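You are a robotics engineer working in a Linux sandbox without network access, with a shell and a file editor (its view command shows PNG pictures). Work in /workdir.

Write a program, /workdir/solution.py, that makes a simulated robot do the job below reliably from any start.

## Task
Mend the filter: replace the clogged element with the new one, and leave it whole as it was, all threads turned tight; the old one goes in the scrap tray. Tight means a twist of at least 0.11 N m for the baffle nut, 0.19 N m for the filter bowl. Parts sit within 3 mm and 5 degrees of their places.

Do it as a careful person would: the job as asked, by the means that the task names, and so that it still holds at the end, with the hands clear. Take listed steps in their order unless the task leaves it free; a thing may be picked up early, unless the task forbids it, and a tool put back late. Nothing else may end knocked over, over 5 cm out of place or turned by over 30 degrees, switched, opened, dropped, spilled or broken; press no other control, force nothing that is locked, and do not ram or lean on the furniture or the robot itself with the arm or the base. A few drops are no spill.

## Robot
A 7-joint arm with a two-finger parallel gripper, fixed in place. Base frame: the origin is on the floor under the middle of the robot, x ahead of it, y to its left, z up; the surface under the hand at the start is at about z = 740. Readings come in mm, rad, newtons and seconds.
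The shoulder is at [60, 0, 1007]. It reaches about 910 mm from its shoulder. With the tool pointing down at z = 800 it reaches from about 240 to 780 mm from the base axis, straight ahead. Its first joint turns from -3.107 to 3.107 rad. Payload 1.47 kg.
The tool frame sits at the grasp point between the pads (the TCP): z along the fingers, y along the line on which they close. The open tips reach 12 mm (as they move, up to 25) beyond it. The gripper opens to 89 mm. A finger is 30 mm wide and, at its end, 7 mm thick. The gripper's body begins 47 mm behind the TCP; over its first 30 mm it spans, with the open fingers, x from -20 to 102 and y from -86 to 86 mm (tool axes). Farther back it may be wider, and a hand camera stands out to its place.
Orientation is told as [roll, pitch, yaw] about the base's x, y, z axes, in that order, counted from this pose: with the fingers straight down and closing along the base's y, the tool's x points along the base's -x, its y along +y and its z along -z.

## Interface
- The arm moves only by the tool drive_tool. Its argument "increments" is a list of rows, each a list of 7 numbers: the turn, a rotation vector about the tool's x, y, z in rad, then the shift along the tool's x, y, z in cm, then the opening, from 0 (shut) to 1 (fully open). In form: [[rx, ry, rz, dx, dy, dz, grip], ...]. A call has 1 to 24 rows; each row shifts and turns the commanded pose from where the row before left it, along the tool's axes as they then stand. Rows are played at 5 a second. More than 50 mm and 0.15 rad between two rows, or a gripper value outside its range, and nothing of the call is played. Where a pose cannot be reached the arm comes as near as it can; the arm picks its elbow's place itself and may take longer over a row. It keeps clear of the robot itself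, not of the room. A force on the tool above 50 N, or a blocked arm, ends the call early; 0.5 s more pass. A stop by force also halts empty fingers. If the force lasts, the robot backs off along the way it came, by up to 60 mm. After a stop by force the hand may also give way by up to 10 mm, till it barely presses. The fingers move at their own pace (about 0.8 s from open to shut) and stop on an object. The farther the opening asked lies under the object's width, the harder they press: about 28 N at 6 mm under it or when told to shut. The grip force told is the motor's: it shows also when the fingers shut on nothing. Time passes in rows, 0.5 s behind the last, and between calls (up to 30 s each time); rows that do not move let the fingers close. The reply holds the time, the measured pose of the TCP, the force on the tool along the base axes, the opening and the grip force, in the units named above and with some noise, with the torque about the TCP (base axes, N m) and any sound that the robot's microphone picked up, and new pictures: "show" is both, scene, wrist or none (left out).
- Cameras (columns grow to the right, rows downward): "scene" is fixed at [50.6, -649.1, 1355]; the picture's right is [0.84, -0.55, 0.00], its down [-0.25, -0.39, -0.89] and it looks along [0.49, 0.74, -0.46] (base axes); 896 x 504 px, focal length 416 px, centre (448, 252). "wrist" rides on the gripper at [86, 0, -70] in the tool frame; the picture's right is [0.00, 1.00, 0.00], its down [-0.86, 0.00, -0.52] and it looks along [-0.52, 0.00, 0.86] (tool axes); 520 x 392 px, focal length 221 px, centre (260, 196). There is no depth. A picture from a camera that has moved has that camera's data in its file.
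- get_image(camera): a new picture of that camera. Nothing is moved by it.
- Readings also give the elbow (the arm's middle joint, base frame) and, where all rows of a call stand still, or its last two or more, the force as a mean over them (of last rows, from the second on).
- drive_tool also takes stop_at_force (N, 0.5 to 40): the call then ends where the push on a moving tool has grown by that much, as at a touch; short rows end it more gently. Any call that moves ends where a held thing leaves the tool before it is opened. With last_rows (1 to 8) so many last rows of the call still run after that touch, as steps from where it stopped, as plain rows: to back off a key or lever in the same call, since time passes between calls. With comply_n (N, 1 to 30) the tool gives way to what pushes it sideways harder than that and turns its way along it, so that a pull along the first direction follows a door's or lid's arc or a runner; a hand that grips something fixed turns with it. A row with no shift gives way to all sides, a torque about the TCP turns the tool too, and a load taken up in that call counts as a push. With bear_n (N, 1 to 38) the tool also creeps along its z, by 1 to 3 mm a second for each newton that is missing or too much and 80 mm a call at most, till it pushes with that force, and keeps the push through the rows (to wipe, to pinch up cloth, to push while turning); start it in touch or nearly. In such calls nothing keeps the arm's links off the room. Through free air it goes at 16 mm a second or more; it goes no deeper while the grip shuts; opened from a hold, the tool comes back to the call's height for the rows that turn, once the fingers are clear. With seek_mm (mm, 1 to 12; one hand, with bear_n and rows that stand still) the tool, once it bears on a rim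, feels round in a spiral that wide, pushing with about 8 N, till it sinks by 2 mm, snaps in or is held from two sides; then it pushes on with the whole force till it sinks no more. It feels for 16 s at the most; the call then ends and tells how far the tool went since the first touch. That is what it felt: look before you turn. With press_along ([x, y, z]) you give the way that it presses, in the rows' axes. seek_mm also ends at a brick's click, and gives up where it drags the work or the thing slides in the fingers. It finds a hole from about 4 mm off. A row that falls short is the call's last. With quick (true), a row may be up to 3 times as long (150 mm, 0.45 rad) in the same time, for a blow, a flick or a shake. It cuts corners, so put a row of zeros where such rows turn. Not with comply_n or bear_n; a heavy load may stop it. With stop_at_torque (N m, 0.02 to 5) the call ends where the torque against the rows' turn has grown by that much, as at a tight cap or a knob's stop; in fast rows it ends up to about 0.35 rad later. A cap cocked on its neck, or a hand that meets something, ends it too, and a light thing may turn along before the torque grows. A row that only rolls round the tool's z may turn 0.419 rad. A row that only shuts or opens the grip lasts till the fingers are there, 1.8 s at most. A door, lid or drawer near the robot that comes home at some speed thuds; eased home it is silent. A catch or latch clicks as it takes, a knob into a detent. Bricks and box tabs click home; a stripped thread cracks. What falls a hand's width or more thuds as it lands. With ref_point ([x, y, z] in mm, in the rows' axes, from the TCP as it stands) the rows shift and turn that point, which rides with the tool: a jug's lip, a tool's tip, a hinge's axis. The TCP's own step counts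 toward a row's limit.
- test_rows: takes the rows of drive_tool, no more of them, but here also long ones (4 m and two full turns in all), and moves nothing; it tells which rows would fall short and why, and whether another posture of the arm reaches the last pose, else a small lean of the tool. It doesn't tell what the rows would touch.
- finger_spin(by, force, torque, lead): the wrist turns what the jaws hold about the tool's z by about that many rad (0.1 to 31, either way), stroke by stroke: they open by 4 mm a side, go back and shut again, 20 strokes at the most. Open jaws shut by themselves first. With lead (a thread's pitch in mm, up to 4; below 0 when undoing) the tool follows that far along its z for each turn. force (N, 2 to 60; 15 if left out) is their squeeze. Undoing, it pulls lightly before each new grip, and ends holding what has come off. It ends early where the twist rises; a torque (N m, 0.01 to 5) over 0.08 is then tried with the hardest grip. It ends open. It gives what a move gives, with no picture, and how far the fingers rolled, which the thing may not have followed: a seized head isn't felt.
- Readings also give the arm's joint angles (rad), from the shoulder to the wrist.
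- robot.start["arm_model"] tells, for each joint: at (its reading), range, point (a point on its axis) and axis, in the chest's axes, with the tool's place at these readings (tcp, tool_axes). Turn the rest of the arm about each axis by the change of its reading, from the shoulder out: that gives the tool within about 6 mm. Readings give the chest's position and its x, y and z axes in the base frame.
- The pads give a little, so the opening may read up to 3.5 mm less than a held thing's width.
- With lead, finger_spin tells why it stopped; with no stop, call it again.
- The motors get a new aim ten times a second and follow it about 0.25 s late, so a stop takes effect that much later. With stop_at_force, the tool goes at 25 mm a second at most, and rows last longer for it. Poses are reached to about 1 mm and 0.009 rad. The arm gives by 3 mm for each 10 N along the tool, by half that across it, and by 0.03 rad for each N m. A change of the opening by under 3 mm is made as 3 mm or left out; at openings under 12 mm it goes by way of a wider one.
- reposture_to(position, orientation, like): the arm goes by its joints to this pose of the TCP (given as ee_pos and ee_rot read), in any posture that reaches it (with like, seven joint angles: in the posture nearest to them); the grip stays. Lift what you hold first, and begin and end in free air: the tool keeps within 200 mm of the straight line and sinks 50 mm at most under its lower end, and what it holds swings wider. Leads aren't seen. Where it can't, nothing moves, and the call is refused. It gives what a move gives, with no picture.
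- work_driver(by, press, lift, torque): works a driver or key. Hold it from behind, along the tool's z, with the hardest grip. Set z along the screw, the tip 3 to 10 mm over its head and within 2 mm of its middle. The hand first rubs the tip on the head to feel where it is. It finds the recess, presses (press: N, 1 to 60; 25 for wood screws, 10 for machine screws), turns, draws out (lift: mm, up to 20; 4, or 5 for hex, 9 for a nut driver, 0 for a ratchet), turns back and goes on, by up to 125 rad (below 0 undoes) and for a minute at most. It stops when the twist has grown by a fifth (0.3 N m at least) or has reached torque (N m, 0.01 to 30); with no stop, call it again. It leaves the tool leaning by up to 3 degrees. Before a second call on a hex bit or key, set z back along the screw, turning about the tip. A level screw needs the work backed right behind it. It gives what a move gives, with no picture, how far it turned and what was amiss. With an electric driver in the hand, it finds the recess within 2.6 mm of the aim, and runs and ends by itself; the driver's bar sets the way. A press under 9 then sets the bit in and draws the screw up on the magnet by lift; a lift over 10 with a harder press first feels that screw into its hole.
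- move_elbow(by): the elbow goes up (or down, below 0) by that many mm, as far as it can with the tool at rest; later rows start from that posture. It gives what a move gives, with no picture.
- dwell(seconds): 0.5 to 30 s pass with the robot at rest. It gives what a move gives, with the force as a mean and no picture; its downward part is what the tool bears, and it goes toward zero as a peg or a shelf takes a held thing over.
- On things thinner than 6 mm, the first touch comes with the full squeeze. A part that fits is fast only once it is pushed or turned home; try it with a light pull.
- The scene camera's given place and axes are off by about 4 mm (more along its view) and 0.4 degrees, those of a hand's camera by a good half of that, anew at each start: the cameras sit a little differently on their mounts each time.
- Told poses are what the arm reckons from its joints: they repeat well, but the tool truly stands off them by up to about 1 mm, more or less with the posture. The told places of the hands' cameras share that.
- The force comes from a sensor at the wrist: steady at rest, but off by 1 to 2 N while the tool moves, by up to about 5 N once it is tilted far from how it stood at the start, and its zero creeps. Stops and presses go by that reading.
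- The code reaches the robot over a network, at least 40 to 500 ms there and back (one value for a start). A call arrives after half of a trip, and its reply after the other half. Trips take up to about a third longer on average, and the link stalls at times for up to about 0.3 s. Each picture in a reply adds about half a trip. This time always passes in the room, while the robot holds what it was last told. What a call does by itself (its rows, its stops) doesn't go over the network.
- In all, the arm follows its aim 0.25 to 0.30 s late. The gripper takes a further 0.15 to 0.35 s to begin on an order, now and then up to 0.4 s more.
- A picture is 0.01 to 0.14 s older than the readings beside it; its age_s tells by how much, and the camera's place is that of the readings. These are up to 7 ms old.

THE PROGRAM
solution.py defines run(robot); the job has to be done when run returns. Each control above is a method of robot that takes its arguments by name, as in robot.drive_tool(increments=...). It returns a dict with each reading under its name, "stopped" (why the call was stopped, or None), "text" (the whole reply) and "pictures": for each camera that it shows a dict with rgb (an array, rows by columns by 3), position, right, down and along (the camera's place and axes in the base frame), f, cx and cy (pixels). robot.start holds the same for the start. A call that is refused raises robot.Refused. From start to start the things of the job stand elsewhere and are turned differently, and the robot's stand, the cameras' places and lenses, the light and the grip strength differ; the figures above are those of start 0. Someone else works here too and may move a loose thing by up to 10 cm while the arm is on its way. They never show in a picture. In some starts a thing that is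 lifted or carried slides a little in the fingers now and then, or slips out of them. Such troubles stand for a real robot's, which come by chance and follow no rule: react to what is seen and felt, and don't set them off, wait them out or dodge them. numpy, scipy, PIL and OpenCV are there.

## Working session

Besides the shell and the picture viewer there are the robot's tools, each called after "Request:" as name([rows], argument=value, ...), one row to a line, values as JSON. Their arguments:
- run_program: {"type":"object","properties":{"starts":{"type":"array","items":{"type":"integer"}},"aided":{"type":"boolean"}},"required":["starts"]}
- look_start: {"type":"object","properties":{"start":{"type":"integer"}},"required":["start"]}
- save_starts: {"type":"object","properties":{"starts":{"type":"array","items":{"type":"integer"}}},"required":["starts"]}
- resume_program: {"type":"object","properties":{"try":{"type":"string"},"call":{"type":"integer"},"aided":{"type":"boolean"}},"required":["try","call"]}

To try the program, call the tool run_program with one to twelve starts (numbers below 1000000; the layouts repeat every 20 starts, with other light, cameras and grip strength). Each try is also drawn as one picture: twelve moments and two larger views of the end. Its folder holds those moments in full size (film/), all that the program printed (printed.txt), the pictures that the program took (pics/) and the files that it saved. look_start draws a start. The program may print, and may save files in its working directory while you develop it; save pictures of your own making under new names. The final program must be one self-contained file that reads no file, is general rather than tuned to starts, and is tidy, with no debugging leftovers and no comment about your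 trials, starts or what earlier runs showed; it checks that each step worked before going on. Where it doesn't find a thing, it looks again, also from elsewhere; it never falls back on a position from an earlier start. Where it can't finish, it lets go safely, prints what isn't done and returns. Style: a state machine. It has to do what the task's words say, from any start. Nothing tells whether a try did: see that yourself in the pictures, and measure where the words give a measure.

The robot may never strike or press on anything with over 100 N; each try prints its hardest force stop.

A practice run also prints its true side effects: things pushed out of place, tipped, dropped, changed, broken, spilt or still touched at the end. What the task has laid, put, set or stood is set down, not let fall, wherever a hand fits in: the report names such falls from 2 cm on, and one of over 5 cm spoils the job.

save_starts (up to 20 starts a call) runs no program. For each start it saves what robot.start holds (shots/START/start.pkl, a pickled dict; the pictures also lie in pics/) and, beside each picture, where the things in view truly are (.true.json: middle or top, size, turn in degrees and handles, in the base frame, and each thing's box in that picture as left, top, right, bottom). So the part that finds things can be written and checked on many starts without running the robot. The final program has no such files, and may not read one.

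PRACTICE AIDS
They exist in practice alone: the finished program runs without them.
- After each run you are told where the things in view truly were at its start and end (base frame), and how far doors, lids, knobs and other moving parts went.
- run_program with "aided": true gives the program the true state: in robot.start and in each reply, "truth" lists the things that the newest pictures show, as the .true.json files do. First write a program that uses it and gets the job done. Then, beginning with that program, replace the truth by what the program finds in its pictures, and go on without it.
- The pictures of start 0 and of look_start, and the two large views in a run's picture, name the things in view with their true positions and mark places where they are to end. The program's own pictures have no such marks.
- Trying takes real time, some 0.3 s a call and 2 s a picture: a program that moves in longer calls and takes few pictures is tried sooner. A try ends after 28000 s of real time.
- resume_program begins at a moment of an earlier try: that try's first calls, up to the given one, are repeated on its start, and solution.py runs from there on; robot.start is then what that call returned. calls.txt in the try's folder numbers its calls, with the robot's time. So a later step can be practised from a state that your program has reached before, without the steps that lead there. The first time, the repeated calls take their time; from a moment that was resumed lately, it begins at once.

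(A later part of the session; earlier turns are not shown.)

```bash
        arm.move(at_height(arm.aim, max(arm.aim[2, 3], self.top + SURVEY_HEIGHT)))
        for heading in sorted(np.arange(-1.1, 1.7, 0.45), key=lambda heading: abs(heading - start - 0.5)):
            position = self.survey_place(heading)
            arm.square_up(position)
            fit = BOWL_SHAPE.search([arm.look()], self.places(position, 330) + self.bowl.seat * UP, BOWL_SHAPE.rests[:1])
            if fit.score > MAYBE and self.calibrate(fit.centre):
                return self.map_bench
        return self.stop("the filter was not found")

    def calibrate(self, centre):
        """Find the filter's axis from all sides, and with it how far the camera sits off its told place."""
        shape, arm = BOWL_SHAPE, self.arm
        arm.camera_shift = np.zeros(3)
        view = self.look_from(centre + 170 * UP)
        guesses = centre + grid(*[np.arange(-30, 31, 3.0)] * 3)
        fit = shape.best_of([view], guesses, np.tile(UP, (len(guesses), 1)),
                            lambda centre, axis: shape.refine([view], centre, axis, np.eye(3)))
        if fit.score < SURE:
            return False
        views, mounts = [], []
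        for roll, back in ((-2.3, 0), (-0.8, 0), (-0.8, 80), (0.8, 80), (0.8, 0), (2.3, 0)):
            views.append(self.look_from(fit.centre + 100 * UP - back * tool_pose(fit.centre, roll)[:3, 0], roll))
            mounts.append(arm.pose[:3, :3])
        centre = shape.refine(views, fit.centre, UP, np.eye(3), reach=4.0).centre
        terms, seen = [np.eye(5)[2:] / 10], [np.zeros(3)]
        for view, mount in zip(views, mounts):
            fit = shape.refine([view], centre, UP, np.eye(3)[:2], reach=3.0)
            ray = fit.centre + 30 * UP - view.eye
            if fit.score > SURE:
                terms.append(np.hstack([np.eye(2), np.outer(ray[:2] / ray[2], mount[2]) - mount[:2]]))
                seen.append(fit.centre[:2])
        solution = np.linalg.lstsq(np.vstack(terms), np.concatenate(seen), rcond=None)[0]
        if len(terms) < 6 or np.abs(np.vstack(terms) @ solution - np.concatenate(seen)).max() > 2.5:
            return False
        arm.camera_shift = solution[2:]
        self.top = centre[2] - shape.height / 2 - self.bowl.seat
        self.bench = Bench(np.array([*solution[:2], self.top]))
        for part in (self.bowl, self.nut, self.old):
            part.seen(self.bench.middle + (part.seat + part.shape.height / 2) * UP, UP)
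        for view in views:
            self.bench.carve(view)
        return True

    def map_bench(self):
        """Find the tray, the new element and the free room, then feel for the bench's true height."""
        arm, bench = self.arm, self.bench
        heading = rest_yaw(bench.middle) - np.pi
        views = [self.look_from(self.survey_place(heading + swing, reach))
                 for swing, reach in ((-0.45, 580), (0, 640), (0, 480), (0.45, 580))]
        fit = self.seek(self.new, views[1:3], bench.middle, 350)
        if fit.score > MAYBE:
            self.new.seen(fit.centre, fit.axis)
            bench.tracked |= bench.near(fit.centre, 32)
        if not any(self.see_tray(view) for view in views[::-1]):
            self.locate_tray()
        bench.tracked |= self.tray.beyond(bench.cells) < 18
        spot = bench.free_spot(self.heights(), bench.middle)
        self.travel(tool_pose(spot + (finger_tip(30) + 14) * UP), 30)
        if not arm.move(shifted(arm.aim, -26 * UP), step=1.2, guard=3):
            bench.refused |= bench.near(spot, 60)
            raise Trouble("no bench was felt")
        error = arm.pose[2, 3] - finger_tip(arm.width) - self.top
        arm.move(shifted(arm.aim, 30 * UP), step=10)
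        arm.camera_shift = arm.camera_shift - error * UP
        self.top += error
        bench.raise_by(error)
        return self.find

    # ------------------------------------------------------------ states: taking a part

    def find(self):
        """See where the part in question is, and choose what to do about it."""
        part = self.part
        fit = next(filter(None, (self.confirm(part, place) for place in self.guesses(part))), None)
        if fit is None:
            return self.stop(f"the {part.name} was not found")
        part.seen(fit.centre, fit.axis)
        if self.goal_met():
            del self.steps[0]
            self.rounds = 0
            return self.find if self.steps else self.stop(None)
        self.rounds += 1
        if self.rounds > 10:
            return self.stop(f"the {part.name} could not be handled")
        return self.unscrew if part.pitch and self.on_filter(part) else self.pick_up

    def goal_met(self):
        part = self.part
        if self.goal == FILTER:
            miss = part.foot - self.bench.middle - part.seat * UP
            return np.linalg.norm(miss) < 2.5 and part.axis[2] > 0.996 and (part.tight or not part.pitch)
        if self.goal == SCRAP:
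            if self.tray.beyond(part.centre) < 120 and not self.on_filter(part) and not self.see_tray(self.arm.look()):
                self.locate_tray()
            return self.tray.beyond(part.centre) < -10 and part.centre[2] < self.top + 28
        return (part.upright and np.linalg.norm(flat(part.centre - self.bench.middle)) > 115
                and self.tray.beyond(part.centre) > part.shape.radius + 15)

    def over_thread(self, rise, roll):
        """The pose that grips the part on the filter's axis, this far above its seat."""
        return tool_pose(self.bench.middle + (self.part.seat + rise + self.part.grip) * UP, roll)

    def unscrew(self):
        arm, part = self.arm, self.part
        rise = max(part.foot[2] - self.top - part.seat, 0.0)
        rise *= rise > 2
        self.travel(self.over_thread(rise + 30, 0.0), part.width + 19)
        self.lower(self.over_thread(rise, 0.0))
        part.tight, most = False, max(rise, part.thread)
        for _ in range(8):
            stopped, rolled = arm.spin(by=-31, force=30, lead=-part.pitch)
            if "still held" in stopped:
                break
            if "nothing" in stopped:
                raise Trouble(stopped)
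            rise = min(rise + abs(rolled) / (2 * np.pi) * part.pitch, most)
            arm.move(self.over_thread(rise, roll_and_lean(arm.aim)[0]), step=3)
            if stopped:
                arm.spin(by=0.8, force=30, torque=part.twist)
        else:
            raise Trouble("it does not come off its thread")
        if abs(arm.width - part.width) > 4:
            raise Trouble("it is not gripped where it should be")
        arm.load_width, self.hinge = arm.width, None
        self.in_hand = (part.grip - part.shape.height / 2) * UP, -UP
        return self.lift

    def grasps(self):
        """Ways to take the part as it rests.  A leaning hand can right it by a quarter turn about the hinge."""
        part = self.part
        if part.upright:
            foot = part.foot
            if self.on_filter(part):
                foot = flat(self.bench.middle) + foot[2] * UP
            return [Grasp(tool_pose(flat(part.centre if part.axis[2] < 0.99 else foot) + (foot[2] + part.grip) * UP, roll),
                          part.width + spare, part.width, None)
                    for roll in np.linspace(-2.6, 2.6, 21) for spare in (19, 9)]
        width, grasps = 2 * part.shape.radius, []
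        if part.axis[2] < -0.8:
            ends = level(np.arange(16) * np.pi / 8)
        else:
            ends = [unit(flat(part.axis))] + ([] if part.pitch else [-unit(flat(part.axis))])
        for end in ends:
            hinge, point = np.cross(end, UP), part.centre + part.hold * end
            for side, lean in ((1, 0), (-1, 0), (1, 0.55), (-1, 1.02)) if self.goal != SCRAP else ((1, 0), (-1, 0)):
                z = -np.cos(lean) * UP - np.sin(lean) * end
                axes = np.column_stack([np.cross(side * hinge, z), side * hinge, z])
                height = max(point[2], self.support() + 2 + 15 * (np.cos(lean) + np.sin(lean)))
                position = flat(point) + height * UP - (finger_tip(width) - 15) * z
                grasps += [Grasp(pose_of(axes, position), width + spare, width, side * np.eye(3)[1] * bool(lean))
                           for spare in (19, 9)]
        return grasps

    def support(self):
        """The height of what the part rests on."""
        return max(self.part.shape.points(self.part.centre, self.part.axis)[:, 2].min(), self.top)

    def pick_up(self):
        arm, part = self.arm, self.part
        heights = self.heights(part)

        def cost(grasp):
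            overlap = self.overlap(heights, grasp.pose, hand_points(grasp.opening))
            merely_moves = grasp.hinge is not None and not grasp.hinge.any()
            roll = abs(roll_and_lean(grasp.pose)[0])
            return (10 * max(overlap, 0) + 0.3 * max(overlap + 12, 0) + roll + 30 * max(roll - 2.7, 0)
                    + 8 * merely_moves + 3 * (grasp.opening < grasp.width + 15))

        grasps = sorted(self.grasps(), key=cost)
        grasp = grasps[self.first_reachable([grasp.pose for grasp in grasps])]
        self.travel(shifted(grasp.pose, 40 * UP), grasp.opening)
        pose = grasp.pose
        if not self.on_filter(part):
            fit = part.shape.refine([arm.look()], part.centre, part.axis, np.eye(3)[:2], reach=1.0)
            if fit.score < MAYBE or np.linalg.norm(fit.centre - part.centre) > 5:
                raise Trouble("it is no longer where it was")
            pose, part.centre = shifted(pose, fit.centre - part.centre), fit.centre
        self.lower(shifted(pose, 8 * UP))
        if arm.move(pose, step=2, guard=3):
            if arm.pose[2, 3] > pose[2, 3] + 5:
                raise Trouble("the fingers met something")
            arm.move(shifted(arm.aim, 1.5 * UP))
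        arm.set_jaws(0.0)
        if not grasp.width - 6 < arm.width < 2 * part.shape.radius + 3:
            raise Trouble("the grip missed it")
        axes = arm.pose[:3, :3]
        self.in_hand = (part.centre - arm.pose[:3, 3]) @ axes * [1, 0, 1], unit(part.axis @ axes * [1, 0, 1])
        arm.load_width, self.hinge = arm.width, grasp.hinge
        return self.lift

    def lift(self):
        """Raise the part straight up until it is clear, and make sure that nothing holds it."""
        arm = self.arm
        if arm.move(self.route(arm.aim)[0], step=10, guard=10):
            arm.set_jaws(arm.width + 16)
            raise Trouble("it is caught")
        self.track_load()
        if self.goal == SCRAP:
            return self.bin
        return self.fit if self.goal == FILTER and self.hinge is None else self.set_down

    # ------------------------------------------------------------ states: putting a part

    def rest_on(self, place, axes):
        """The pose with these axes that holds the part just on top of a place."""
        lowest = (self.load_points() @ axes.T)[:, 2].min()
        return pose_of(axes, place - flat(axes @ self.in_hand[0]) - lowest * UP)

    def touch_down(self, pose):
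        """Lower the part until it rests on something, and let go of it there."""
        arm = self.arm
        if not arm.move(shifted(pose, 12 * UP), step=5, guard=3) and not arm.move(shifted(pose, -9 * UP), 1.5, 3):
            raise Trouble("nothing was felt under it")
        if arm.pose[2, 3] > pose[2, 3] + 20:
            raise Trouble("it met something on the way down")
        self.let_go()
        return self.find

    def let_go(self):
        arm = self.arm
        self.track_load()
        arm.set_jaws(arm.width + 16)
        arm.move(shifted(arm.aim, 35 * UP), step=10)

    def set_down(self):
        """Stand the part on a free spot of the bench, as nearly upright as the grip allows."""
        arm, bench = self.arm, self.bench
        heights = self.heights(self.part)
        spot = bench.free_spot(heights, self.part.centre)
        axes = arm.aim[:3, :3]
        axis = axes @ self.in_hand[1]
        if self.hinge is None:
            axes = turn(np.cross(axis, UP)) @ axes
        else:
            axes = axes @ turn(self.hinge * np.pi / 2)
        points = hand_points(arm.width + 16)

        def cost(pose):
            roll, lean = roll_and_lean(pose)
            lying = flat(pose[:3, :3] @ self.in_hand[1])
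            radial = abs(np.cross(lean, UP) @ level(rest_yaw(spot))) + abs(lying @ level(rest_yaw(spot)))
            overlap = self.overlap(np.where(heights > self.top + 8, heights, 0), pose, points)
            return 10 * max(overlap, 0) + 0.3 * max(overlap + 20, 0) + abs(roll) + 30 * max(abs(roll) - 2.7, 0) + 3 * radial

        poses = sorted((self.rest_on(spot, turn(angle * UP) @ axes) for angle in np.arange(24) * np.pi / 12), key=cost)
        try:
            pose = poses[self.first_reachable(poses)]
            self.travel(shifted(pose, 20 * UP))
            return self.touch_down(pose)
        except Trouble:
            bench.refused |= bench.near(spot, 15 * bool(arm.load_width))
            raise

    def bin(self):
        """Set the part down in the middle of the tray, following the tray if it is moved."""
        arm = self.arm
        for _ in range(5):
            tray = self.tray
            long_side = tray.axes[tray.half.argmax()]
            poses = [self.rest_on(tray.centre + TRAY_FLOOR * UP, np.column_stack([np.cross(y, -UP), y, -UP]))
                     for y in (long_side, -long_side)]
            pose = min(poses, key=lambda pose: abs(roll_and_lean(pose)[0]))
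            self.travel(shifted(pose, (TRAY_HEIGHT + 20) * UP))
            if not self.see_tray(arm.look()):
                self.locate_tray()
            elif np.linalg.norm(self.tray.centre - tray.centre) < 15:
                return self.touch_down(pose)
        raise Trouble("the tray does not stay in its place")

    def upright_over(self, rise, roll):
        """The pose that holds the part upright on the filter's axis, this far above its seat."""
        part = self.part
        axes = tool_pose(self.bench.middle, roll)[:3, :3]
        axes = turn(np.cross(axes @ self.in_hand[1], UP)) @ axes
        return pose_of(axes, self.bench.middle + (part.seat + rise + part.shape.height / 2) * UP - axes @ self.in_hand[0])

    def fit(self):
        """Lower the part over the stud until it rests on its seat or on its thread."""
        arm, part = self.arm, self.part
        roll = -2.2 if part.pitch else 0.0
        clear = self.heights(part)[self.bench.index(self.bench.middle)] - self.top - part.seat + 14
        self.travel(self.upright_over(clear, roll))
        self.measure_load()
        if self.in_hand[1][2] > -0.99 or abs(self.in_hand[0][0]) > 6:
            return self.set_down
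        arm.move(self.upright_over(clear, roll), step=4)
        if not arm.move(self.upright_over(part.thread + 10, roll), step=3, guard=3):
            arm.move(self.upright_over(part.thread - 8, roll), step=1.2, guard=3)
        self.measure_load()
        rise = part.foot[2] - self.top - part.seat
        if rise > part.thread + 6:
            arm.drive([arm.aim] * 3, bear_n=8, seek_mm=4)
            self.track_load()
            arm.move(arm.pose, step=3)
            if part.foot[2] - self.top - part.seat > part.thread + 6:
                raise Trouble("it does not go on")
        if part.pitch:
            return self.start_thread
        self.let_go()
        return self.find

    def start_thread(self):
        """Give the part most of a turn under a light push; a light pull then tells if the thread has caught."""
        arm, part = self.arm, self.part
        about = pose_of(np.eye(3), self.bench.middle)
        poses = [about @ pose_of(turn(-angle * UP), 0) @ np.linalg.inv(about) @ arm.aim
                 for angle in np.linspace(0, 4.4, 25)[1:]]
        bound = arm.drive(poses, bear_n=4, stop_at_torque=0.6 * part.twist)
        arm.aim = arm.pose
        self.track_load()
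        if bound:
            arm.drive(arm.path(arm.aim, self.upright_over(part.foot[2] - self.top - part.seat + 1, -2.7)),
                      stop_at_torque=part.twist)
            raise Trouble("its thread binds")
        if not arm.move(shifted(arm.aim, 6 * UP), step=1, guard=6):
            raise Trouble("its thread has not caught")
        arm.set_jaws(part.width + 14)
        return self.tighten

    def tighten(self):
        arm, part = self.arm, self.part
        rise = part.thread - 0.7 * part.pitch
        for _ in range(6):
            arm.move(self.over_thread(rise, roll_and_lean(arm.aim)[0]), step=3)
            stopped, rolled = arm.spin(by=31, force=30, lead=part.pitch, torque=part.twist)
            rise = max(rise - abs(rolled) / (2 * np.pi) * part.pitch, 0.0)
            if stopped:
                part.tight = "rose to the torque" in stopped
                break
        arm.set_jaws(part.width + 19)
        arm.move(shifted(arm.aim, 35 * UP), step=10)
        part.seen(self.bench.middle + (part.seat + part.shape.height / 2) * UP, UP)
        return self.find

    # ------------------------------------------------------------ states: trouble and the end

    def recover(self):
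        """Get the hand out of the way: with the part if it is still held, else open."""
        arm = self.arm
        if arm.load_width:
            caught = arm.move(self.route(arm.aim)[0], step=10, guard=10)
            self.track_load()
            if not caught:
                return self.set_down
        elif self.in_hand and arm.opening == 0:
            self.part.centre = flat(carry_points(arm.pose, self.in_hand[0])) + (self.top + 20) * UP
            arm.robot.dwell(seconds=3)
        if arm.opening == 0:
            arm.set_jaws(min(max(arm.width, self.part.width) + 16, STROKE))
        arm.move(at_height(arm.aim, max(arm.aim[2, 3], self.top + 180)), step=10, guard=15)
        return self.find if self.bench and self.tray else self.map_bench if self.bench else self.survey

    def stop(self, reason):
        """The last state: set down whatever is held, take the hand away and tell what is left undone."""
        def leave():
            arm = self.arm
            for last_step in (lambda: arm.load_width and self.set_down(),
                              lambda: arm.move(at_height(arm.aim, self.top + SURVEY_HEIGHT), step=25)):
                try:
                    last_step()
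                except (Trouble, arm.robot.Refused) as trouble:
                    print(f"While leaving: {trouble}")
            if self.steps:
                undone = "; ".join(f"{part.name} {goal}" for part, goal in dict.fromkeys(self.steps))
                print(f"Stopped, as {reason or 'too much went wrong'}. Not done: {undone}.")
            else:
                print("The filter is mended and tight, and the clogged element is in the scrap tray.")
        return leave


def run(robot):
    Mender(robot).run()
E
python - <<'E'
s=open('a_head.py').read()
s=s.replace('''TOOL_DOWN = np.diag([-1.0, 1.0, -1.0])
''','''TOOL_DOWN = np.diag([-1.0, 1.0, -1.0])
SHOULDER_X = 60.0
REACH = 880.0                                 # nothing farther from the base is looked for
NOMINAL_TOP = 740.0                           # the bench's height until it is measured
SURVEY_HEIGHT = 360.0                         # this and the next heights are over the bench
PLATE_HEIGHT = 6.0
HEAD_STEPS = ((48, 45), (36, 56), (8, 106))   # radius and height of the filter's ports, head and stud
TRAY_HEIGHT, TRAY_FLOOR = 30.0, 4.0
''')
open('a_head.py','w').write(s)
s=open('b_vision.py').read()
s=s.replace('''            centre, axis, edges = settle(centres[best], axes[best])
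            colour = np.mean([self.colour_match(view, centre[None], axis[None])[0] for view in views])
            fits.append(Fit(centre, axis, edges * min(1.0, 0.3 + 1.2 * colour)))
''','''            fits.append(self.weigh(views, settle(centres[best], axes[best])))
''')
s=s.replace('''    def best_of(self''','''    def weigh(self, views, fit):
        """The fit, marked down as far as its colours are wrong."""
        colour = np.mean([self.colour_match(view, fit.centre[None], fit.axis[None])[0] for view in views])
        return fit._replace(score=fit.score * np.clip(0.3 + 1.2 * colour, 0, 1))

    def best_of(self''')
open('b_vision.py','w').write(s)
s=open('d_bench.py').read()
s=s.replace('''    def index(self, points):''','''    def raise_by(self, height):
        self.top += height
        self.middle, self.cells = self.middle + height * UP, self.cells + height * UP

    def index(self, points):''')
open('d_bench.py','w').write(s)
E
cat > ../dev/wrap.py <<'E'


# ================= development wrapper
import builtins, pickle, time, traceback
np.set_printoptions(suppress=True, precision=1, linewidth=250)
_run = run
class Spy:
    def __init__(s, robot):
        s.r=robot; s.start=robot.start; s.Refused=robot.Refused; s.log=[]; s.f=open('trace.txt','w'); s.n=0; s.T={}; s.state=''; s.clock=0; s.upd(robot.start)
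    def w(s,*x): builtins.print(*x,file=s.f,flush=True)
    def upd(s,o):
        for t in o.get('truth') or []: s.T[t['name']]=t
    def __getattr__(s,name):
        def call(**k):
            s.n+=1
            try: o=getattr(s.r,name)(**k)
            except s.Refused as e: s.w('   #%d %s REFUSED %s'%(s.n,name,e)); raise
            s.upd(o); kk={a:b for a,b in k.items() if a not in('increments','position','orientation','like')}
            if name=='test_rows':
                s.n-=0; s.w('   #%d test %s'%(s.n,o['text'][:150])); return o
            s.clock=o.get('clock',s.clock)
            s.w('   #%d %s%s%s t=%.0f p%s r%s F%s w%s j%s'%(s.n,name[:5],len(k.get('increments',[])) or '',kk or '',s.clock,o.get('ee_pos'),[round(v,2) for v in o.get('ee_rot',[])],o.get('force'),o.get('width'),[round(v,1) for v in o.get('joint angles',[])]),
                *['%s=%s'%(a,str(o[a])[:110]) for a in o if o[a] and a not in('text','clock','ee_pos','ee_rot','force','mean force','ft_torque','width','grip_force','joint angles','elbow','chest position','chest axes','truth','pictures') and not a.startswith('joints allow')])
            for c,pic in o.get('pictures',{}).items():
                q=dict(pic); q['rgb']=cv2.imencode('.png',np.asarray(pic['rgb']))[1]
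                s.log.append(dict(tag=s.state,n=s.n,cam=c,pic=q,p=np.array(o['ee_pos']),R=Rotation.from_euler('xyz',o['ee_rot']).as_matrix()@TOOL_DOWN,width=o['width'],truth=o.get('truth'),shift=s.m.arm.camera_shift.copy(),top=s.m.top))
            return o
        return call
def spy_on(robot):
    spy=Spy(robot); m=Mender(spy); spy.m=m
    def err(part,c):
        t=spy.T.get(part.name); return '' if not t or c is None else 'err %s tilt %s'%(c-t['centre'],t['tilt'])
    def hook(name,after=None,state=False):
        f=getattr(m,name)
        def g(*a,**k):
            if state: spy.state=name+':'+(m.part.name if m.steps else ''); spy.w('STATE',spy.state,m.goal if m.steps else '','t=%.0f'%spy.clock,'cpu %.0f'%time.process_time())
            try: r=f(*a,**k)
            except Trouble as e:
                if state: spy.w('TROUBLE',e)
                raise
            if after: after(r,*a)
            return r
        setattr(m,name,g)
    for n in 'survey find unscrew pick_up lift set_down bin fit start_thread tighten recover'.split(): hook(n,state=True)
    hook('map_bench',lambda r:spy.w('  MAP top %.1f shift'%m.top,m.arm.camera_shift,'tray',m.tray.centre,m.tray.half*2,spy.T.get('scrap',{}).get('top'),'new',m.new.centre,err(m.new,m.new.centre)),state=True)
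    hook('calibrate',lambda r,c:spy.w('  CAL',r,c,m.bench and m.bench.middle,m.arm.camera_shift,err(m.bowl,m.bowl.centre)))
    hook('seek',lambda r,part,v,*a:spy.w('  seek',len(v),r.centre,np.round(r.axis,2).tolist(),'%.2f'%r.score,err(part,r.centre)))
    hook('confirm',lambda r,part,p:spy.w('  CONFIRM',part.name,r and (r.centre,np.round(r.axis,2).tolist(),round(float(r.score),2),err(part,r.centre))))
    hook('measure_load',lambda r:spy.w('  LOAD',m.in_hand[0],np.round(m.in_hand[1],3).tolist(),'foot',m.part.foot-m.bench.middle-m.part.seat*UP,err(m.part,m.part.centre)))
    hook('see_tray',lambda r,v:spy.w('  tray',r and (r.centre,r.half*2),spy.T.get('scrap',{}).get('top')))
    return spy,m
def run(robot):
    spy,m=spy_on(robot)
    try:
        if 'inject' in globals(): inject(spy,m)
        else: m.run()
    except Exception:
        spy.w(traceback.format_exc()); raise
    finally:
        spy.w('END t=%.0f cpu %.0f'%(spy.clock,time.process_time()))
        pickle.dump(spy.log,open('log.pkl','wb'))
        if m.bench: np.savez_compressed('map.npz',h=m.heights()-m.top,bare=m.bench.carved[0],mid=m.bench.middle)
E
cat > ../mk.sh <<'E'
#!/bin/bash
cd /workdir; cat src/a_head.py src/b_vision.py src/c_arm.py src/d_bench.py src/e_job.py > final.py
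if [ "$1" = final ]; then cp final.py solution.py; else cat final.py dev/wrap.py $@ > solution.py; fi
python -c "import ast;ast.parse(open('solution.py').read())"; wc -l final.py
E
chmod +x ../mk.sh; ../mk.sh
cat > ../dev/v9.py <<'E'
from data import *
exec(open('/workdir/final.py').read())
from vis import cview,overlay,SH,CAL
it=[]
for r in ['009_start3','009_start1','011_start10','011_start23','011_start16','009_start6']:
    L=load(r); c=np.array(tr(L[1],'filter bowl')['centre']); B=Bench(flat(c)+740*UP)
    for i,l in enumerate(L[:8]):
        v=View(l['pic'],[b@l['R'].T+l['p'] for b in jaw_blocks(l['width'])]); B.carve(v)
        if i in(1,): it.append((r,np.uint8(l['pic']['rgb']*(1-0.4*v.bare[...,None]*[1,0,1])))); tray=find_tray(v,740); print(r,tray and (tray.centre,tray.half*2),tr(l,'scrap'))
    B.tracked|=tray.beyond(B.cells)<18
    H=B.heights(tray,[])-740; sp=B.free_spot(H+740,B.middle); im=cv2.applyColorMap(np.uint8(np.clip(np.sqrt(H)*15,0,255)),cv2.COLORMAP_VIRIDIS)[...,::-1].copy(); im[B.carved[0]&(H==0)]=200
    i,j=B.index(sp); cv2.circle(im,(int(j),int(i)),3,(255,0,0),-1); i,j=B.index(np.zeros(3)); cv2.circle(im,(int(j),int(i)),3,(255,0,255),-1); print(sp)
    it.append((r,cv2.resize(im[::-1,::-1],(392,392),interpolation=cv2.INTER_NEAREST)))
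sheet(it,4,0.75)
E
cd ../dev; python v9.py
```

```text
/dev/vda        252G  2.5G   79G   4% /
1156 final.py
009_start3 (array([278.78, 635.76, 740.  ]), array([100.42, 126.  ])) {'name': 'scrap', 'top': [279.0, 633.0, 744.0], 'size': [114.0, 94.0], 'yaw': -45.0}
[344. 385. 740.]
009_start1 (array([546.2 , 394.35, 740.  ]), array([100.24, 121.42])) {'name': 'scrap', 'top': [545.0, 400.0, 744.0], 'size': [114.0, 94.0], 'yaw': -90.0}
[570.  50. 740.]
011_start10 (array([450.44, 154.55, 740.  ]), array([104.37, 118.08])) {'name': 'scrap', 'top': [447.0, 158.0, 744.0], 'size': [114.0, 94.0], 'yaw': -77.0}
[575.  45. 740.]
011_start23 (array([281.37, 634.25, 740.  ]), array([ 98.72, 123.97])) {'name': 'scrap', 'top': [279.0, 633.0, 744.0], 'size': [114.0, 94.0], 'yaw': -45.0}
[314. 415. 740.]
011_start16 None {'name': 'scrap', 'top': [645.0, 450.0, 744.0], 'size': [114.0, 94.0], 'yaw': -90.0}Traceback (most recent call last):
  File "/workdir/dev/v9.py", line 10, in <module>
    B.tracked|=tray.beyond(B.cells)<18
               ^^^^^^^^^^^
AttributeError: 'NoneType' object has no attribute 'beyond'
```

View /workdir/pics/m.png

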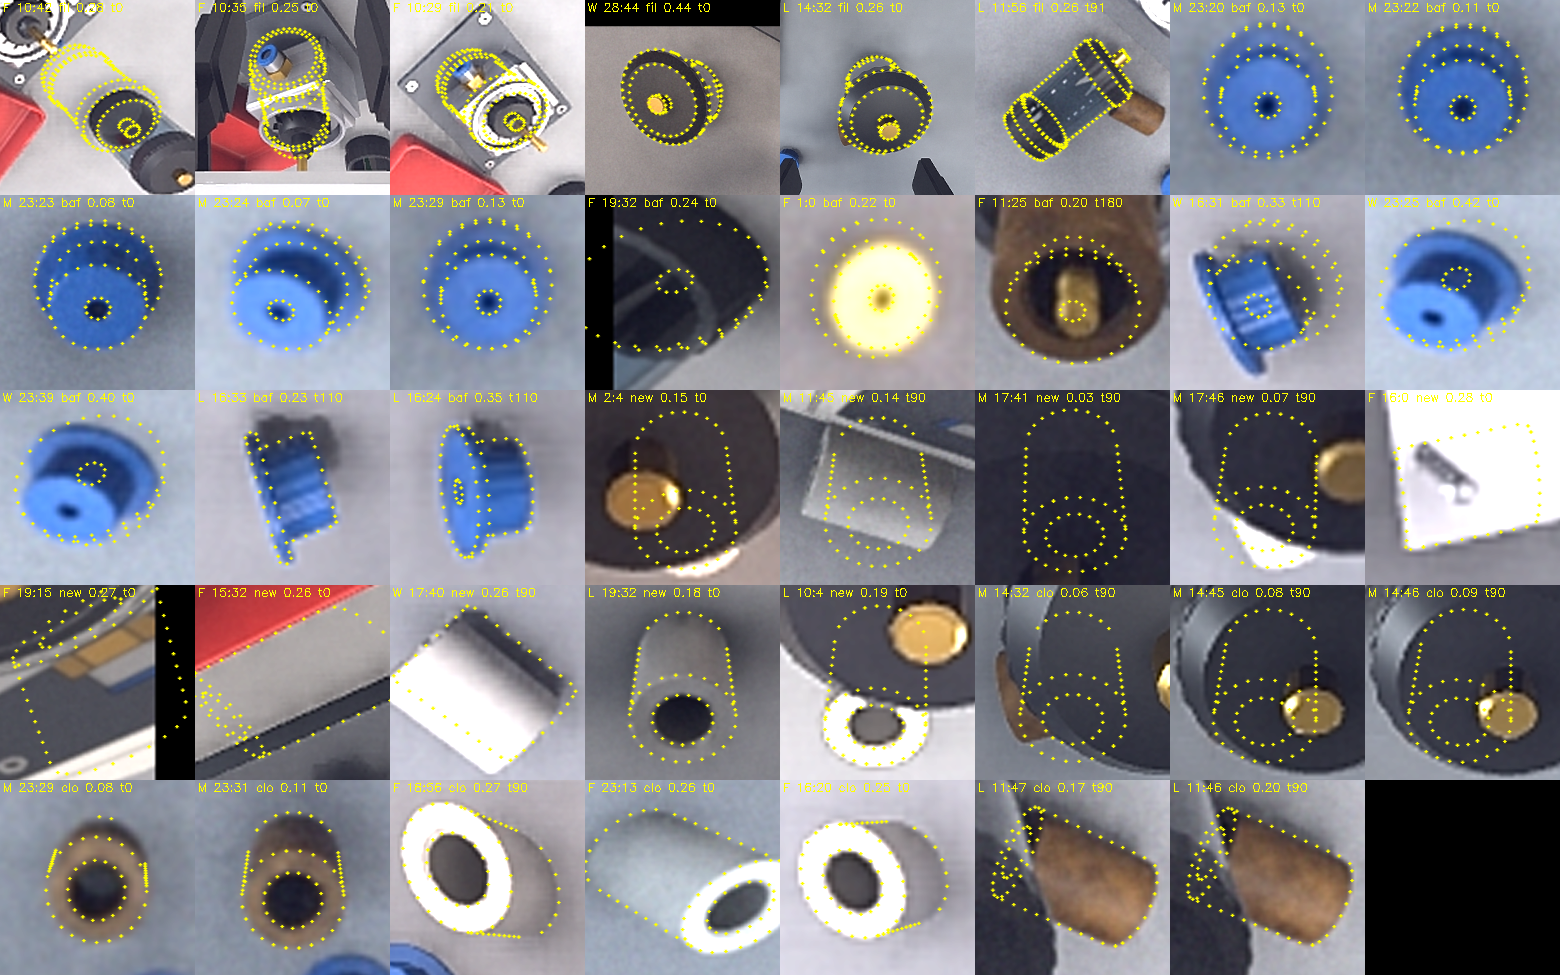

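```bash
cd /workdir && ls && cat mk.sh && cat src/a_head.py src/b_vision.py
```

```text
dev
final.py
mk.sh
pics
runs
shots
solution.py
src
start0
#!/bin/bash
cd /workdir; cat src/a_head.py src/b_vision.py src/c_arm.py src/d_bench.py src/e_job.py > final.py
if [ "$1" = final ]; then cp final.py solution.py; else cat final.py dev/wrap.py $@ > solution.py; fi
python -c "import ast;ast.parse(open('solution.py').read())"; wc -l final.py
"""Mend the filter: bowl off, baffle nut off, element changed, nut and bowl turned tight again.

Lengths are in mm and angles in rad.  A pose is a 4 x 4 matrix in the base frame.
"""
from collections import namedtuple

import cv2
import numpy as np
from scipy.spatial.transform import Rotation

UP = np.array([0.0, 0.0, 1.0])
TOOL_DOWN = np.diag([-1.0, 1.0, -1.0])
SHOULDER_X = 60.0
REACH = 880.0                                 # nothing farther from the base is looked for
NOMINAL_TOP = 740.0                           # the bench's height until it is measured
SURVEY_HEIGHT = 360.0                         # this and the next heights are over the bench
PLATE_HEIGHT = 6.0
HEAD_STEPS = ((48, 45), (36, 56), (8, 106))   # radius and height of the filter's ports, head and stud
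TRAY_HEIGHT, TRAY_FLOOR = 30.0, 4.0


# ---------------------------------------------------------------- geometry

def unit(v):
    return v / (np.linalg.norm(v, axis=-1, keepdims=True) + 1e-9)


def flat(v):
    return np.asarray(v, float) * [1, 1, 0]


def wrap(angle):
    return (angle + np.pi) % (2 * np.pi) - np.pi


def level(heading):
    """Level unit vector(s) with this heading."""
    heading = np.asarray(heading, float)
    return np.stack([np.cos(heading), np.sin(heading), 0 * heading], -1)


def turn(rotation_vector):
    return Rotation.from_rotvec(rotation_vector).as_matrix()


def pose_of(axes, position):
    pose = np.eye(4)
    pose[:3, :3], pose[:3, 3] = axes, position
    return pose


def carry_points(pose, points):
    return points @ pose[:3, :3].T + pose[:3, 3]


def grid(*ranges):
    return np.stack(np.meshgrid(*ranges, indexing="ij"), -1).reshape(-1, len(ranges))


# ---------------------------------------------------------------- the hand's shape

STROKE = 89.0


def finger_tip(width):
    """How far the finger tips reach beyond the TCP at this opening."""
    return np.sqrt(55 ** 2 - (width / 2 - 9) ** 2) - 30


def jaw_blocks(width):
    """Corners of convex blocks round the fingers, their links and the palm, in the tool frame."""
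    pad, tip = width / 2, finger_tip(width)
    finger = [(pad, tip), (pad + 7, tip), (pad + 11, tip - 20), (pad + 15, tip - 42), (pad, tip - 42)]
    link = [(pad + 2, tip - 42), (pad + 18, tip - 42), (min(pad + 50, 86), tip - 72), (62, -90), (14, -75)]
    blocks = [np.array([(x, side * y, z) for x in (-15, 15) for y, z in outline])
              for side in (-1, 1) for outline in (finger, link)]
    return blocks + [grid((-29, 29), (-54, 54), (-46, -70))]


def hand_points(width):
    """A cloud that fills the jaws, the gripper's body, its camera and the wrist."""
    blocks = jaw_blocks(width) + [grid((-40, 40), (-54, 54), (-70, -150)), grid((-58, -28), (-20, 20), (-74, -122)),
                                  grid((30, 112), (-24, 24), (-60, -102)), grid((-40, 40), (-40, 40), (-150, -280))]
    return np.concatenate([(t * block[:, None] + (1 - t) * block)[np.triu_indices(len(block))]
                           for block in blocks for t in (0.25, 0.5, 0.75)])


# ---------------------------------------------------------------- pictures

def ramp(value, low, high):
    return np.clip((value - low) / (high - low), 0, 1).astype(np.float32)


def blur(image, sigma):
    return cv2.GaussianBlur(image, (0, 0), sigma)


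class View:
    """A picture with its camera, as maps of colours and of edge directions."""

    def __init__(self, picture, hand=(), shift=0.0):
        self.eye = np.array(picture["position"], float) + shift
        self.axes = np.array([picture["right"], picture["down"], picture["along"]], float)
        self.focal = float(picture["f"])
        self.middle = np.array([picture["cx"], picture["cy"]], float) - 0.5
        rgb = np.asarray(picture["rgb"], np.float32)
        self.clear = np.ones(rgb.shape[:2], np.float32)
        for block in hand:
            cv2.fillConvexPoly(self.clear, cv2.convexHull(np.int32(np.round(self.project(block)))), 0)
        self.clear = cv2.erode(self.clear, np.ones((3, 3)))
        self.find_edges(rgb)
        self.find_colours(rgb)

    def find_edges(self, rgb):
        """Thin edges as vectors at twice their normal's angle, so that polarity drops out."""
        shade = blur(np.log(rgb + 25), 0.8)
        gx, gy = (cv2.Sobel(shade, cv2.CV_32F, *order, scale=1 / 8) for order in ((1, 0), (0, 1)))
        energy = (gx * gx + gy * gy).mean(2) + 1e-9
        self.slope = np.sqrt(energy)
        crest = (self.slope / cv2.dilate(self.slope, np.ones((3, 3)))) ** 4
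        strength = energy / (energy + 0.015 ** 2) * crest * self.clear
        field = np.dstack([(gx * gx - gy * gy).mean(2), (2 * gx * gy).mean(2)]) * (strength / energy)[..., None]
        self.edges = {sigma: np.hypot(sigma, 0.8) / 0.8 * blur(field, sigma) for sigma in (0.6, 1.2, 2.0, 3.2)}

    def find_colours(self, rgb):
        """How well each pixel fits each colour, with the bench top taken as plain grey."""
        rgb = blur(rgb, 0.6) + 6
        plain = (self.clear > 0) & (np.ptp(rgb, axis=2) < 0.25 * rgb.mean(2))
        plain &= (rgb.mean(2) > 80) & (rgb.mean(2) < 190)
        tone = rgb / (np.median(rgb[plain], axis=0) if plain.any() else 125)
        light = tone.mean(2)
        warm, yellow = np.log(tone[..., 0] / tone[..., 1]), np.log(tone[..., 1] / tone[..., 2])
        grey = ramp(np.hypot(warm, yellow), 0.3, 0.18)
        around = cv2.medianBlur(np.uint8(np.clip(light, 0.6, 2) * 100), 75) / np.float32(100)
        self.colours = {name: layer * self.clear for name, layer in {
            "blue": ramp(-yellow, 0.18, 0.36),
            "red": ramp(warm, 0.45, 0.7) * ramp(yellow / np.maximum(warm, 0.1), 0.3, 0.15),
            "brown": ramp(warm, 0.12, 0.25) * ramp(warm, 0.65, 0.5) * ramp(yellow, 0.1, 0.22)
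                     * ramp(yellow - 2 * warm, 0.1, -0.1),
            "brass": cv2.dilate(ramp(yellow, 0.25, 0.45) * ramp(warm, 0.6, 0.45), np.ones((3, 3))),
            "white": ramp(light / around, 1.0, 1.25) * grey,
            "black": ramp(light, 0.62, 0.45) * grey,
        }.items()}
        smooth = (grey > 0.5) & (light > 0.55) & (light < 1.5) & (self.slope < 0.022) & (self.clear > 0)
        _, regions = cv2.connectedComponents(cv2.erode(np.uint8(smooth), np.ones((3, 3))), connectivity=4)
        sizes = np.bincount(regions.ravel(), weights=((np.abs(light - 1) < 0.15) & (regions > 0)).ravel())
        self.bare = np.float32((regions == sizes.argmax()) & (regions > 0))

    def project(self, points):
        local = (points - self.eye) @ self.axes.T
        return self.middle + self.focal * local[..., :2] / np.maximum(local[..., 2:], 1.0)

    def ray(self, pixels):
        offset = (np.asarray(pixels, float) - self.middle) / self.focal
        return offset @ self.axes[:2] + self.axes[2]

    def on_level(self, pixels, height):
        """Where these pixels' rays meet a level plane."""
        ray = self.ray(pixels)
        return self.eye + ray * (height - self.eye[2]) / np.minimum(ray[..., 2:], -1e-3)

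    @staticmethod
    def read(layer, pixels):
        """A map's values at these pixels; zero outside the picture."""
        count = pixels.size // 2
        places = np.resize(np.clip(pixels, -9, 9000).astype(np.float32), (count // 512 + 1, 512, 2))
        values = cv2.remap(layer, places, None, cv2.INTER_LINEAR)
        return values.reshape(-1, *layer.shape[2:])[:count].reshape(pixels.shape[:-1] + layer.shape[2:])


# ---------------------------------------------------------------- turned parts in pictures

Fit = namedtuple("Fit", "centre axis score")


class Shape:
    """A solid of revolution that can be matched to pictures.

    profile: (radius, height) from the foot's inner rim round the outside to the top's inner rim.
    probes:  (colour, radius, height, weight) of spots beside the axis that have a colour or not.
    rests:   (tilt, height of the centre) of the ways in which it can rest on a level top.
    """

    def __init__(self, profile, probes, rests):
        profile = np.array(profile, float)
        self.radius, self.height = profile.max(0)
        self.profile = profile - [0, self.height / 2]
        self.probes = [(colour, radius, height - self.height / 2, weight)
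                       for colour, radius, height, weight in probes]
        self.rests = rests
        steps = np.diff(self.profile, axis=0)
        normals = np.pad(unit(steps[:, ::-1] * [1, -1]), ((1, 1), (0, 0)), mode="edge")
        arcs, limbs = [], []
        for (r, z), before, after in zip(self.profile, normals, normals[1:]):
            convex = before[0] * after[1] - before[1] * after[0] > 0
            angles = np.linspace(0, 2 * np.pi, int(1.2 * r) + 9) if r > 0 else []
            arcs += [(r, z, a, b, *before, *after, convex) for a, b in zip(angles, angles[1:])]
        for corner, step, normal in zip(self.profile, steps, normals[1:]):
            marks = corner + np.linspace(0, 1, int(abs(step[1]) / 4 + 1.5))[:, None] * step
            limbs += [(*a, *b, normal[1] / normal[0], side) for a, b in zip(marks, marks[1:]) for side in (-1, 1)]
        self.arcs, self.limbs = np.array(arcs).T, np.array(limbs).T
        self.discs = np.vstack([self.profile, (self.profile[1:] + self.profile[:-1])[steps[:, 1] > 8] / 2])

    def points(self, centre, axis):
        """A cloud on the part's surface."""
        first = unit(np.cross(axis, np.eye(3)[np.abs(axis).argmin()]))
        ring = level(np.arange(16) * np.pi / 8)[:, :2] @ [first, np.cross(axis, first)]
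        radii, heights = np.vstack([self.discs, self.limbs[:2].T[::4]]).T
        return np.concatenate([centre + z * axis + r * ring for r, z in zip(radii, heights)])

    @staticmethod
    def facing(view, centres, axes):
        """For each pose, axes whose x points toward the camera, and the camera's x and z in them."""
        to_eye = view.eye - centres
        high = (to_eye * axes).sum(1, keepdims=True)
        toward = to_eye - high * axes + 1e-6
        far = np.linalg.norm(toward, axis=1, keepdims=True)
        return np.stack([toward / far, np.cross(axes, toward / far), axes], 1), far, high

    def outline(self, view, centres, axes):
        """Short pieces of the rims and flanks in the picture, and how well each is in sight."""
        basis, far, high = self.facing(view, centres, axes)
        r, z, a, b, r1, z1, r2, z2, convex = self.arcs
        out, up = far * np.cos((a + b) / 2) - r, high - z
        first, second = r1 * out + z1 * up, r2 * out + z2 * up
        broadside = np.where(convex > 0, np.maximum(first, second), np.minimum(first, second))
        shown = ramp(broadside / np.hypot(far, high), 0.02, 0.3)
        arcs = np.stack([np.stack([r * np.cos(t), r * np.sin(t), z], -1) for t in (a, b)], 1)
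        arcs[..., :2] *= (1 + (b - a) ** 2 / 8)[:, None, None]
        r1, z1, r2, z2, slope, side = self.limbs
        cos = np.clip((r1 - slope * (high - z1)) / far, -1, 1)
        sin = side * np.sqrt(1 - cos ** 2)
        limbs = np.stack([np.stack([r * cos, r * sin, z + 0 * cos], -1) for r, z in ((r1, z1), (r2, z2))], 2)
        pieces = np.concatenate([np.broadcast_to(arcs, (len(far),) + arcs.shape), limbs], 1)
        shown = np.concatenate([shown, np.abs(cos) < 1], 1)
        x, y, z = np.moveaxis(pieces.mean(2), -1, 0)
        for radius, height in self.discs[self.discs[:, 0] > 9]:
            t = (height - z) / (high - z + 1e-9)
            shown *= (t < 1e-4) | (np.hypot(x + t * (far - x), y * (1 - t)) > radius - 0.5)
        points = centres[:, None] + pieces.reshape(len(far), -1, 3) @ basis
        return view.project(points).reshape(len(far), -1, 2, 2), shown

    def edge_match(self, view, centres, axes, slack):
        """How much of the outline lies within the slack of an edge, in units of the part's girth."""
        pieces, shown = self.outline(view, centres, axes)
        middles = pieces.mean(2)
        dx, dy = np.moveaxis(pieces[:, :, 1] - pieces[:, :, 0], -1, 0)
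        length = np.hypot(dx, dy) + 1e-6
        scale = view.focal / np.maximum((centres - view.eye) @ view.axes[2], 50)
        field = view.read(view.edges[min(view.edges, key=lambda sigma: abs(sigma - slack * np.median(scale)))], middles)
        along = (field[..., 0] * (dy * dy - dx * dx) - field[..., 1] * 2 * dx * dy) / length
        gain = (along - 0.15 * length * view.read(view.clear, middles)) * shown
        return gain.sum(1) / (scale * (5 * self.radius + 1.5 * self.height))

    def colour_match(self, view, centres, axes):
        across = unit(np.cross(axes, view.eye - centres))
        return sum(weight / 2 * view.read(view.colours[colour],
                                          view.project(centres + height * axes + side * radius * across))
                   for colour, radius, height, weight in self.probes for side in (-1, 1))

    def match(self, views, centres, axes, slack=0.0):
        return np.mean([self.edge_match(view, centres, axes, slack) for view in views], axis=0)

    def refine(self, views, centre, axis, shifts, turns=(), reach=2.0):
        """Climb to the best pose nearby, shifting along and turning about the given directions."""
        lever = max(self.radius, self.height / 2)
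        twists = np.array([(*s, 0, 0, 0) for s in shifts] + [(0, 0, 0, *(t / lever)) for t in turns])
        moves = grid(*[(0, -1, 1)] * len(twists)) @ twists
        for _ in range(40):
            centres = centre + reach * moves[:, :3]
            axes = unit(axis + reach * np.cross(moves[:, 3:], axis))
            scores = self.match(views, centres, axes, 0.8 * reach)
            best = scores.argmax()
            centre, axis = centres[best], axes[best]
            if best == 0:
                reach /= 2
            if reach < 0.1:
                break
        return Fit(centre, axis, scores[best])

    def weigh(self, views, fit):
        """The fit, marked down as far as its colours are wrong."""
        colour = np.mean([self.colour_match(view, fit.centre[None], fit.axis[None])[0] for view in views])
        return fit._replace(score=fit.score * np.clip(0.3 + 1.2 * colour, 0, 1))

    def best_of(self, views, centres, axes, settle):
        """The best pose near any of these guesses; settle(centre, axis) refines one of them."""
        colour = np.mean([self.colour_match(view, centres, axes) for view in views], axis=0)
        keep = np.argsort(-colour)[:1500]
        centres, axes = centres[keep], axes[keep]
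        scores = colour[keep] / 2 + np.concatenate([self.match(views, centres[i:i + 250], axes[i:i + 250], 2.2)
                                                    for i in range(0, len(keep), 250)])
        fits = []
        for _ in range(5):
            best = scores.argmax()
            scores[(np.linalg.norm(centres - centres[best], axis=1) < 9) & (axes @ axes[best] > 0.9)] = -9
            fits.append(self.weigh(views, settle(centres[best], axes[best])))
        return max(fits, key=lambda fit: fit.score)

    def search(self, views, places, rests=None):
        """The part at rest on one of these places."""
        fits = []
        for tilt, height in rests or self.rests:
            lying = np.sin(tilt) > 0.1
            axes = np.cos(tilt) * UP + np.sin(tilt) * level(np.arange(24 if lying else 1) * np.pi / 12)
            fits.append(self.best_of(
                views, np.repeat(places + height * UP, len(axes), 0), np.tile(axes, (len(places), 1)),
                lambda centre, axis: self.refine(views, centre, axis, np.eye(3)[:2], [UP] if lying else [])))
        return max(fits, key=lambda fit: fit.score)


def tube(colour):
    return Shape(profile=[(8, 0), (14, 0), (14, 38), (8, 38)],
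                 probes=[(colour, 10.5, 35, 0.6), (colour, 7, 19, 0.2), (colour, 10.5, 5, 0.2), (colour, 22, 25, -0.7)],
                 rests=[(0, 19), (np.pi / 2, 14)])


BOWL_SHAPE = Shape(
    profile=[(21, 0), (24, 0), (24, 10), (26, 10), (26, 21), (23.5, 21), (23.5, 73), (26, 73), (26, 85), (19, 91),
             (4.5, 91), (4.5, 100), (0, 100)],
    probes=[("black", 19, 82, 0.45), ("black", 9, 80, 0.2), ("black", 18, 13, 0.25), ("brass", 0, 99, 0.4),
            ("black", 34, 82, -0.5)],
    rests=[(0, 50), (1.58, 26)])
NUT_SHAPE = Shape(
    profile=[(3.3, 0), (18, 0), (18, 3), (13, 3), (13, 17), (3.3, 17)],
    probes=[("blue", 14, 2, 0.5), ("blue", 9, 14, 0.5), ("blue", 25, 5, -0.7)],
    rests=[(0, 8.5), (np.pi, 8.5), (1.92, 14.9)])
```

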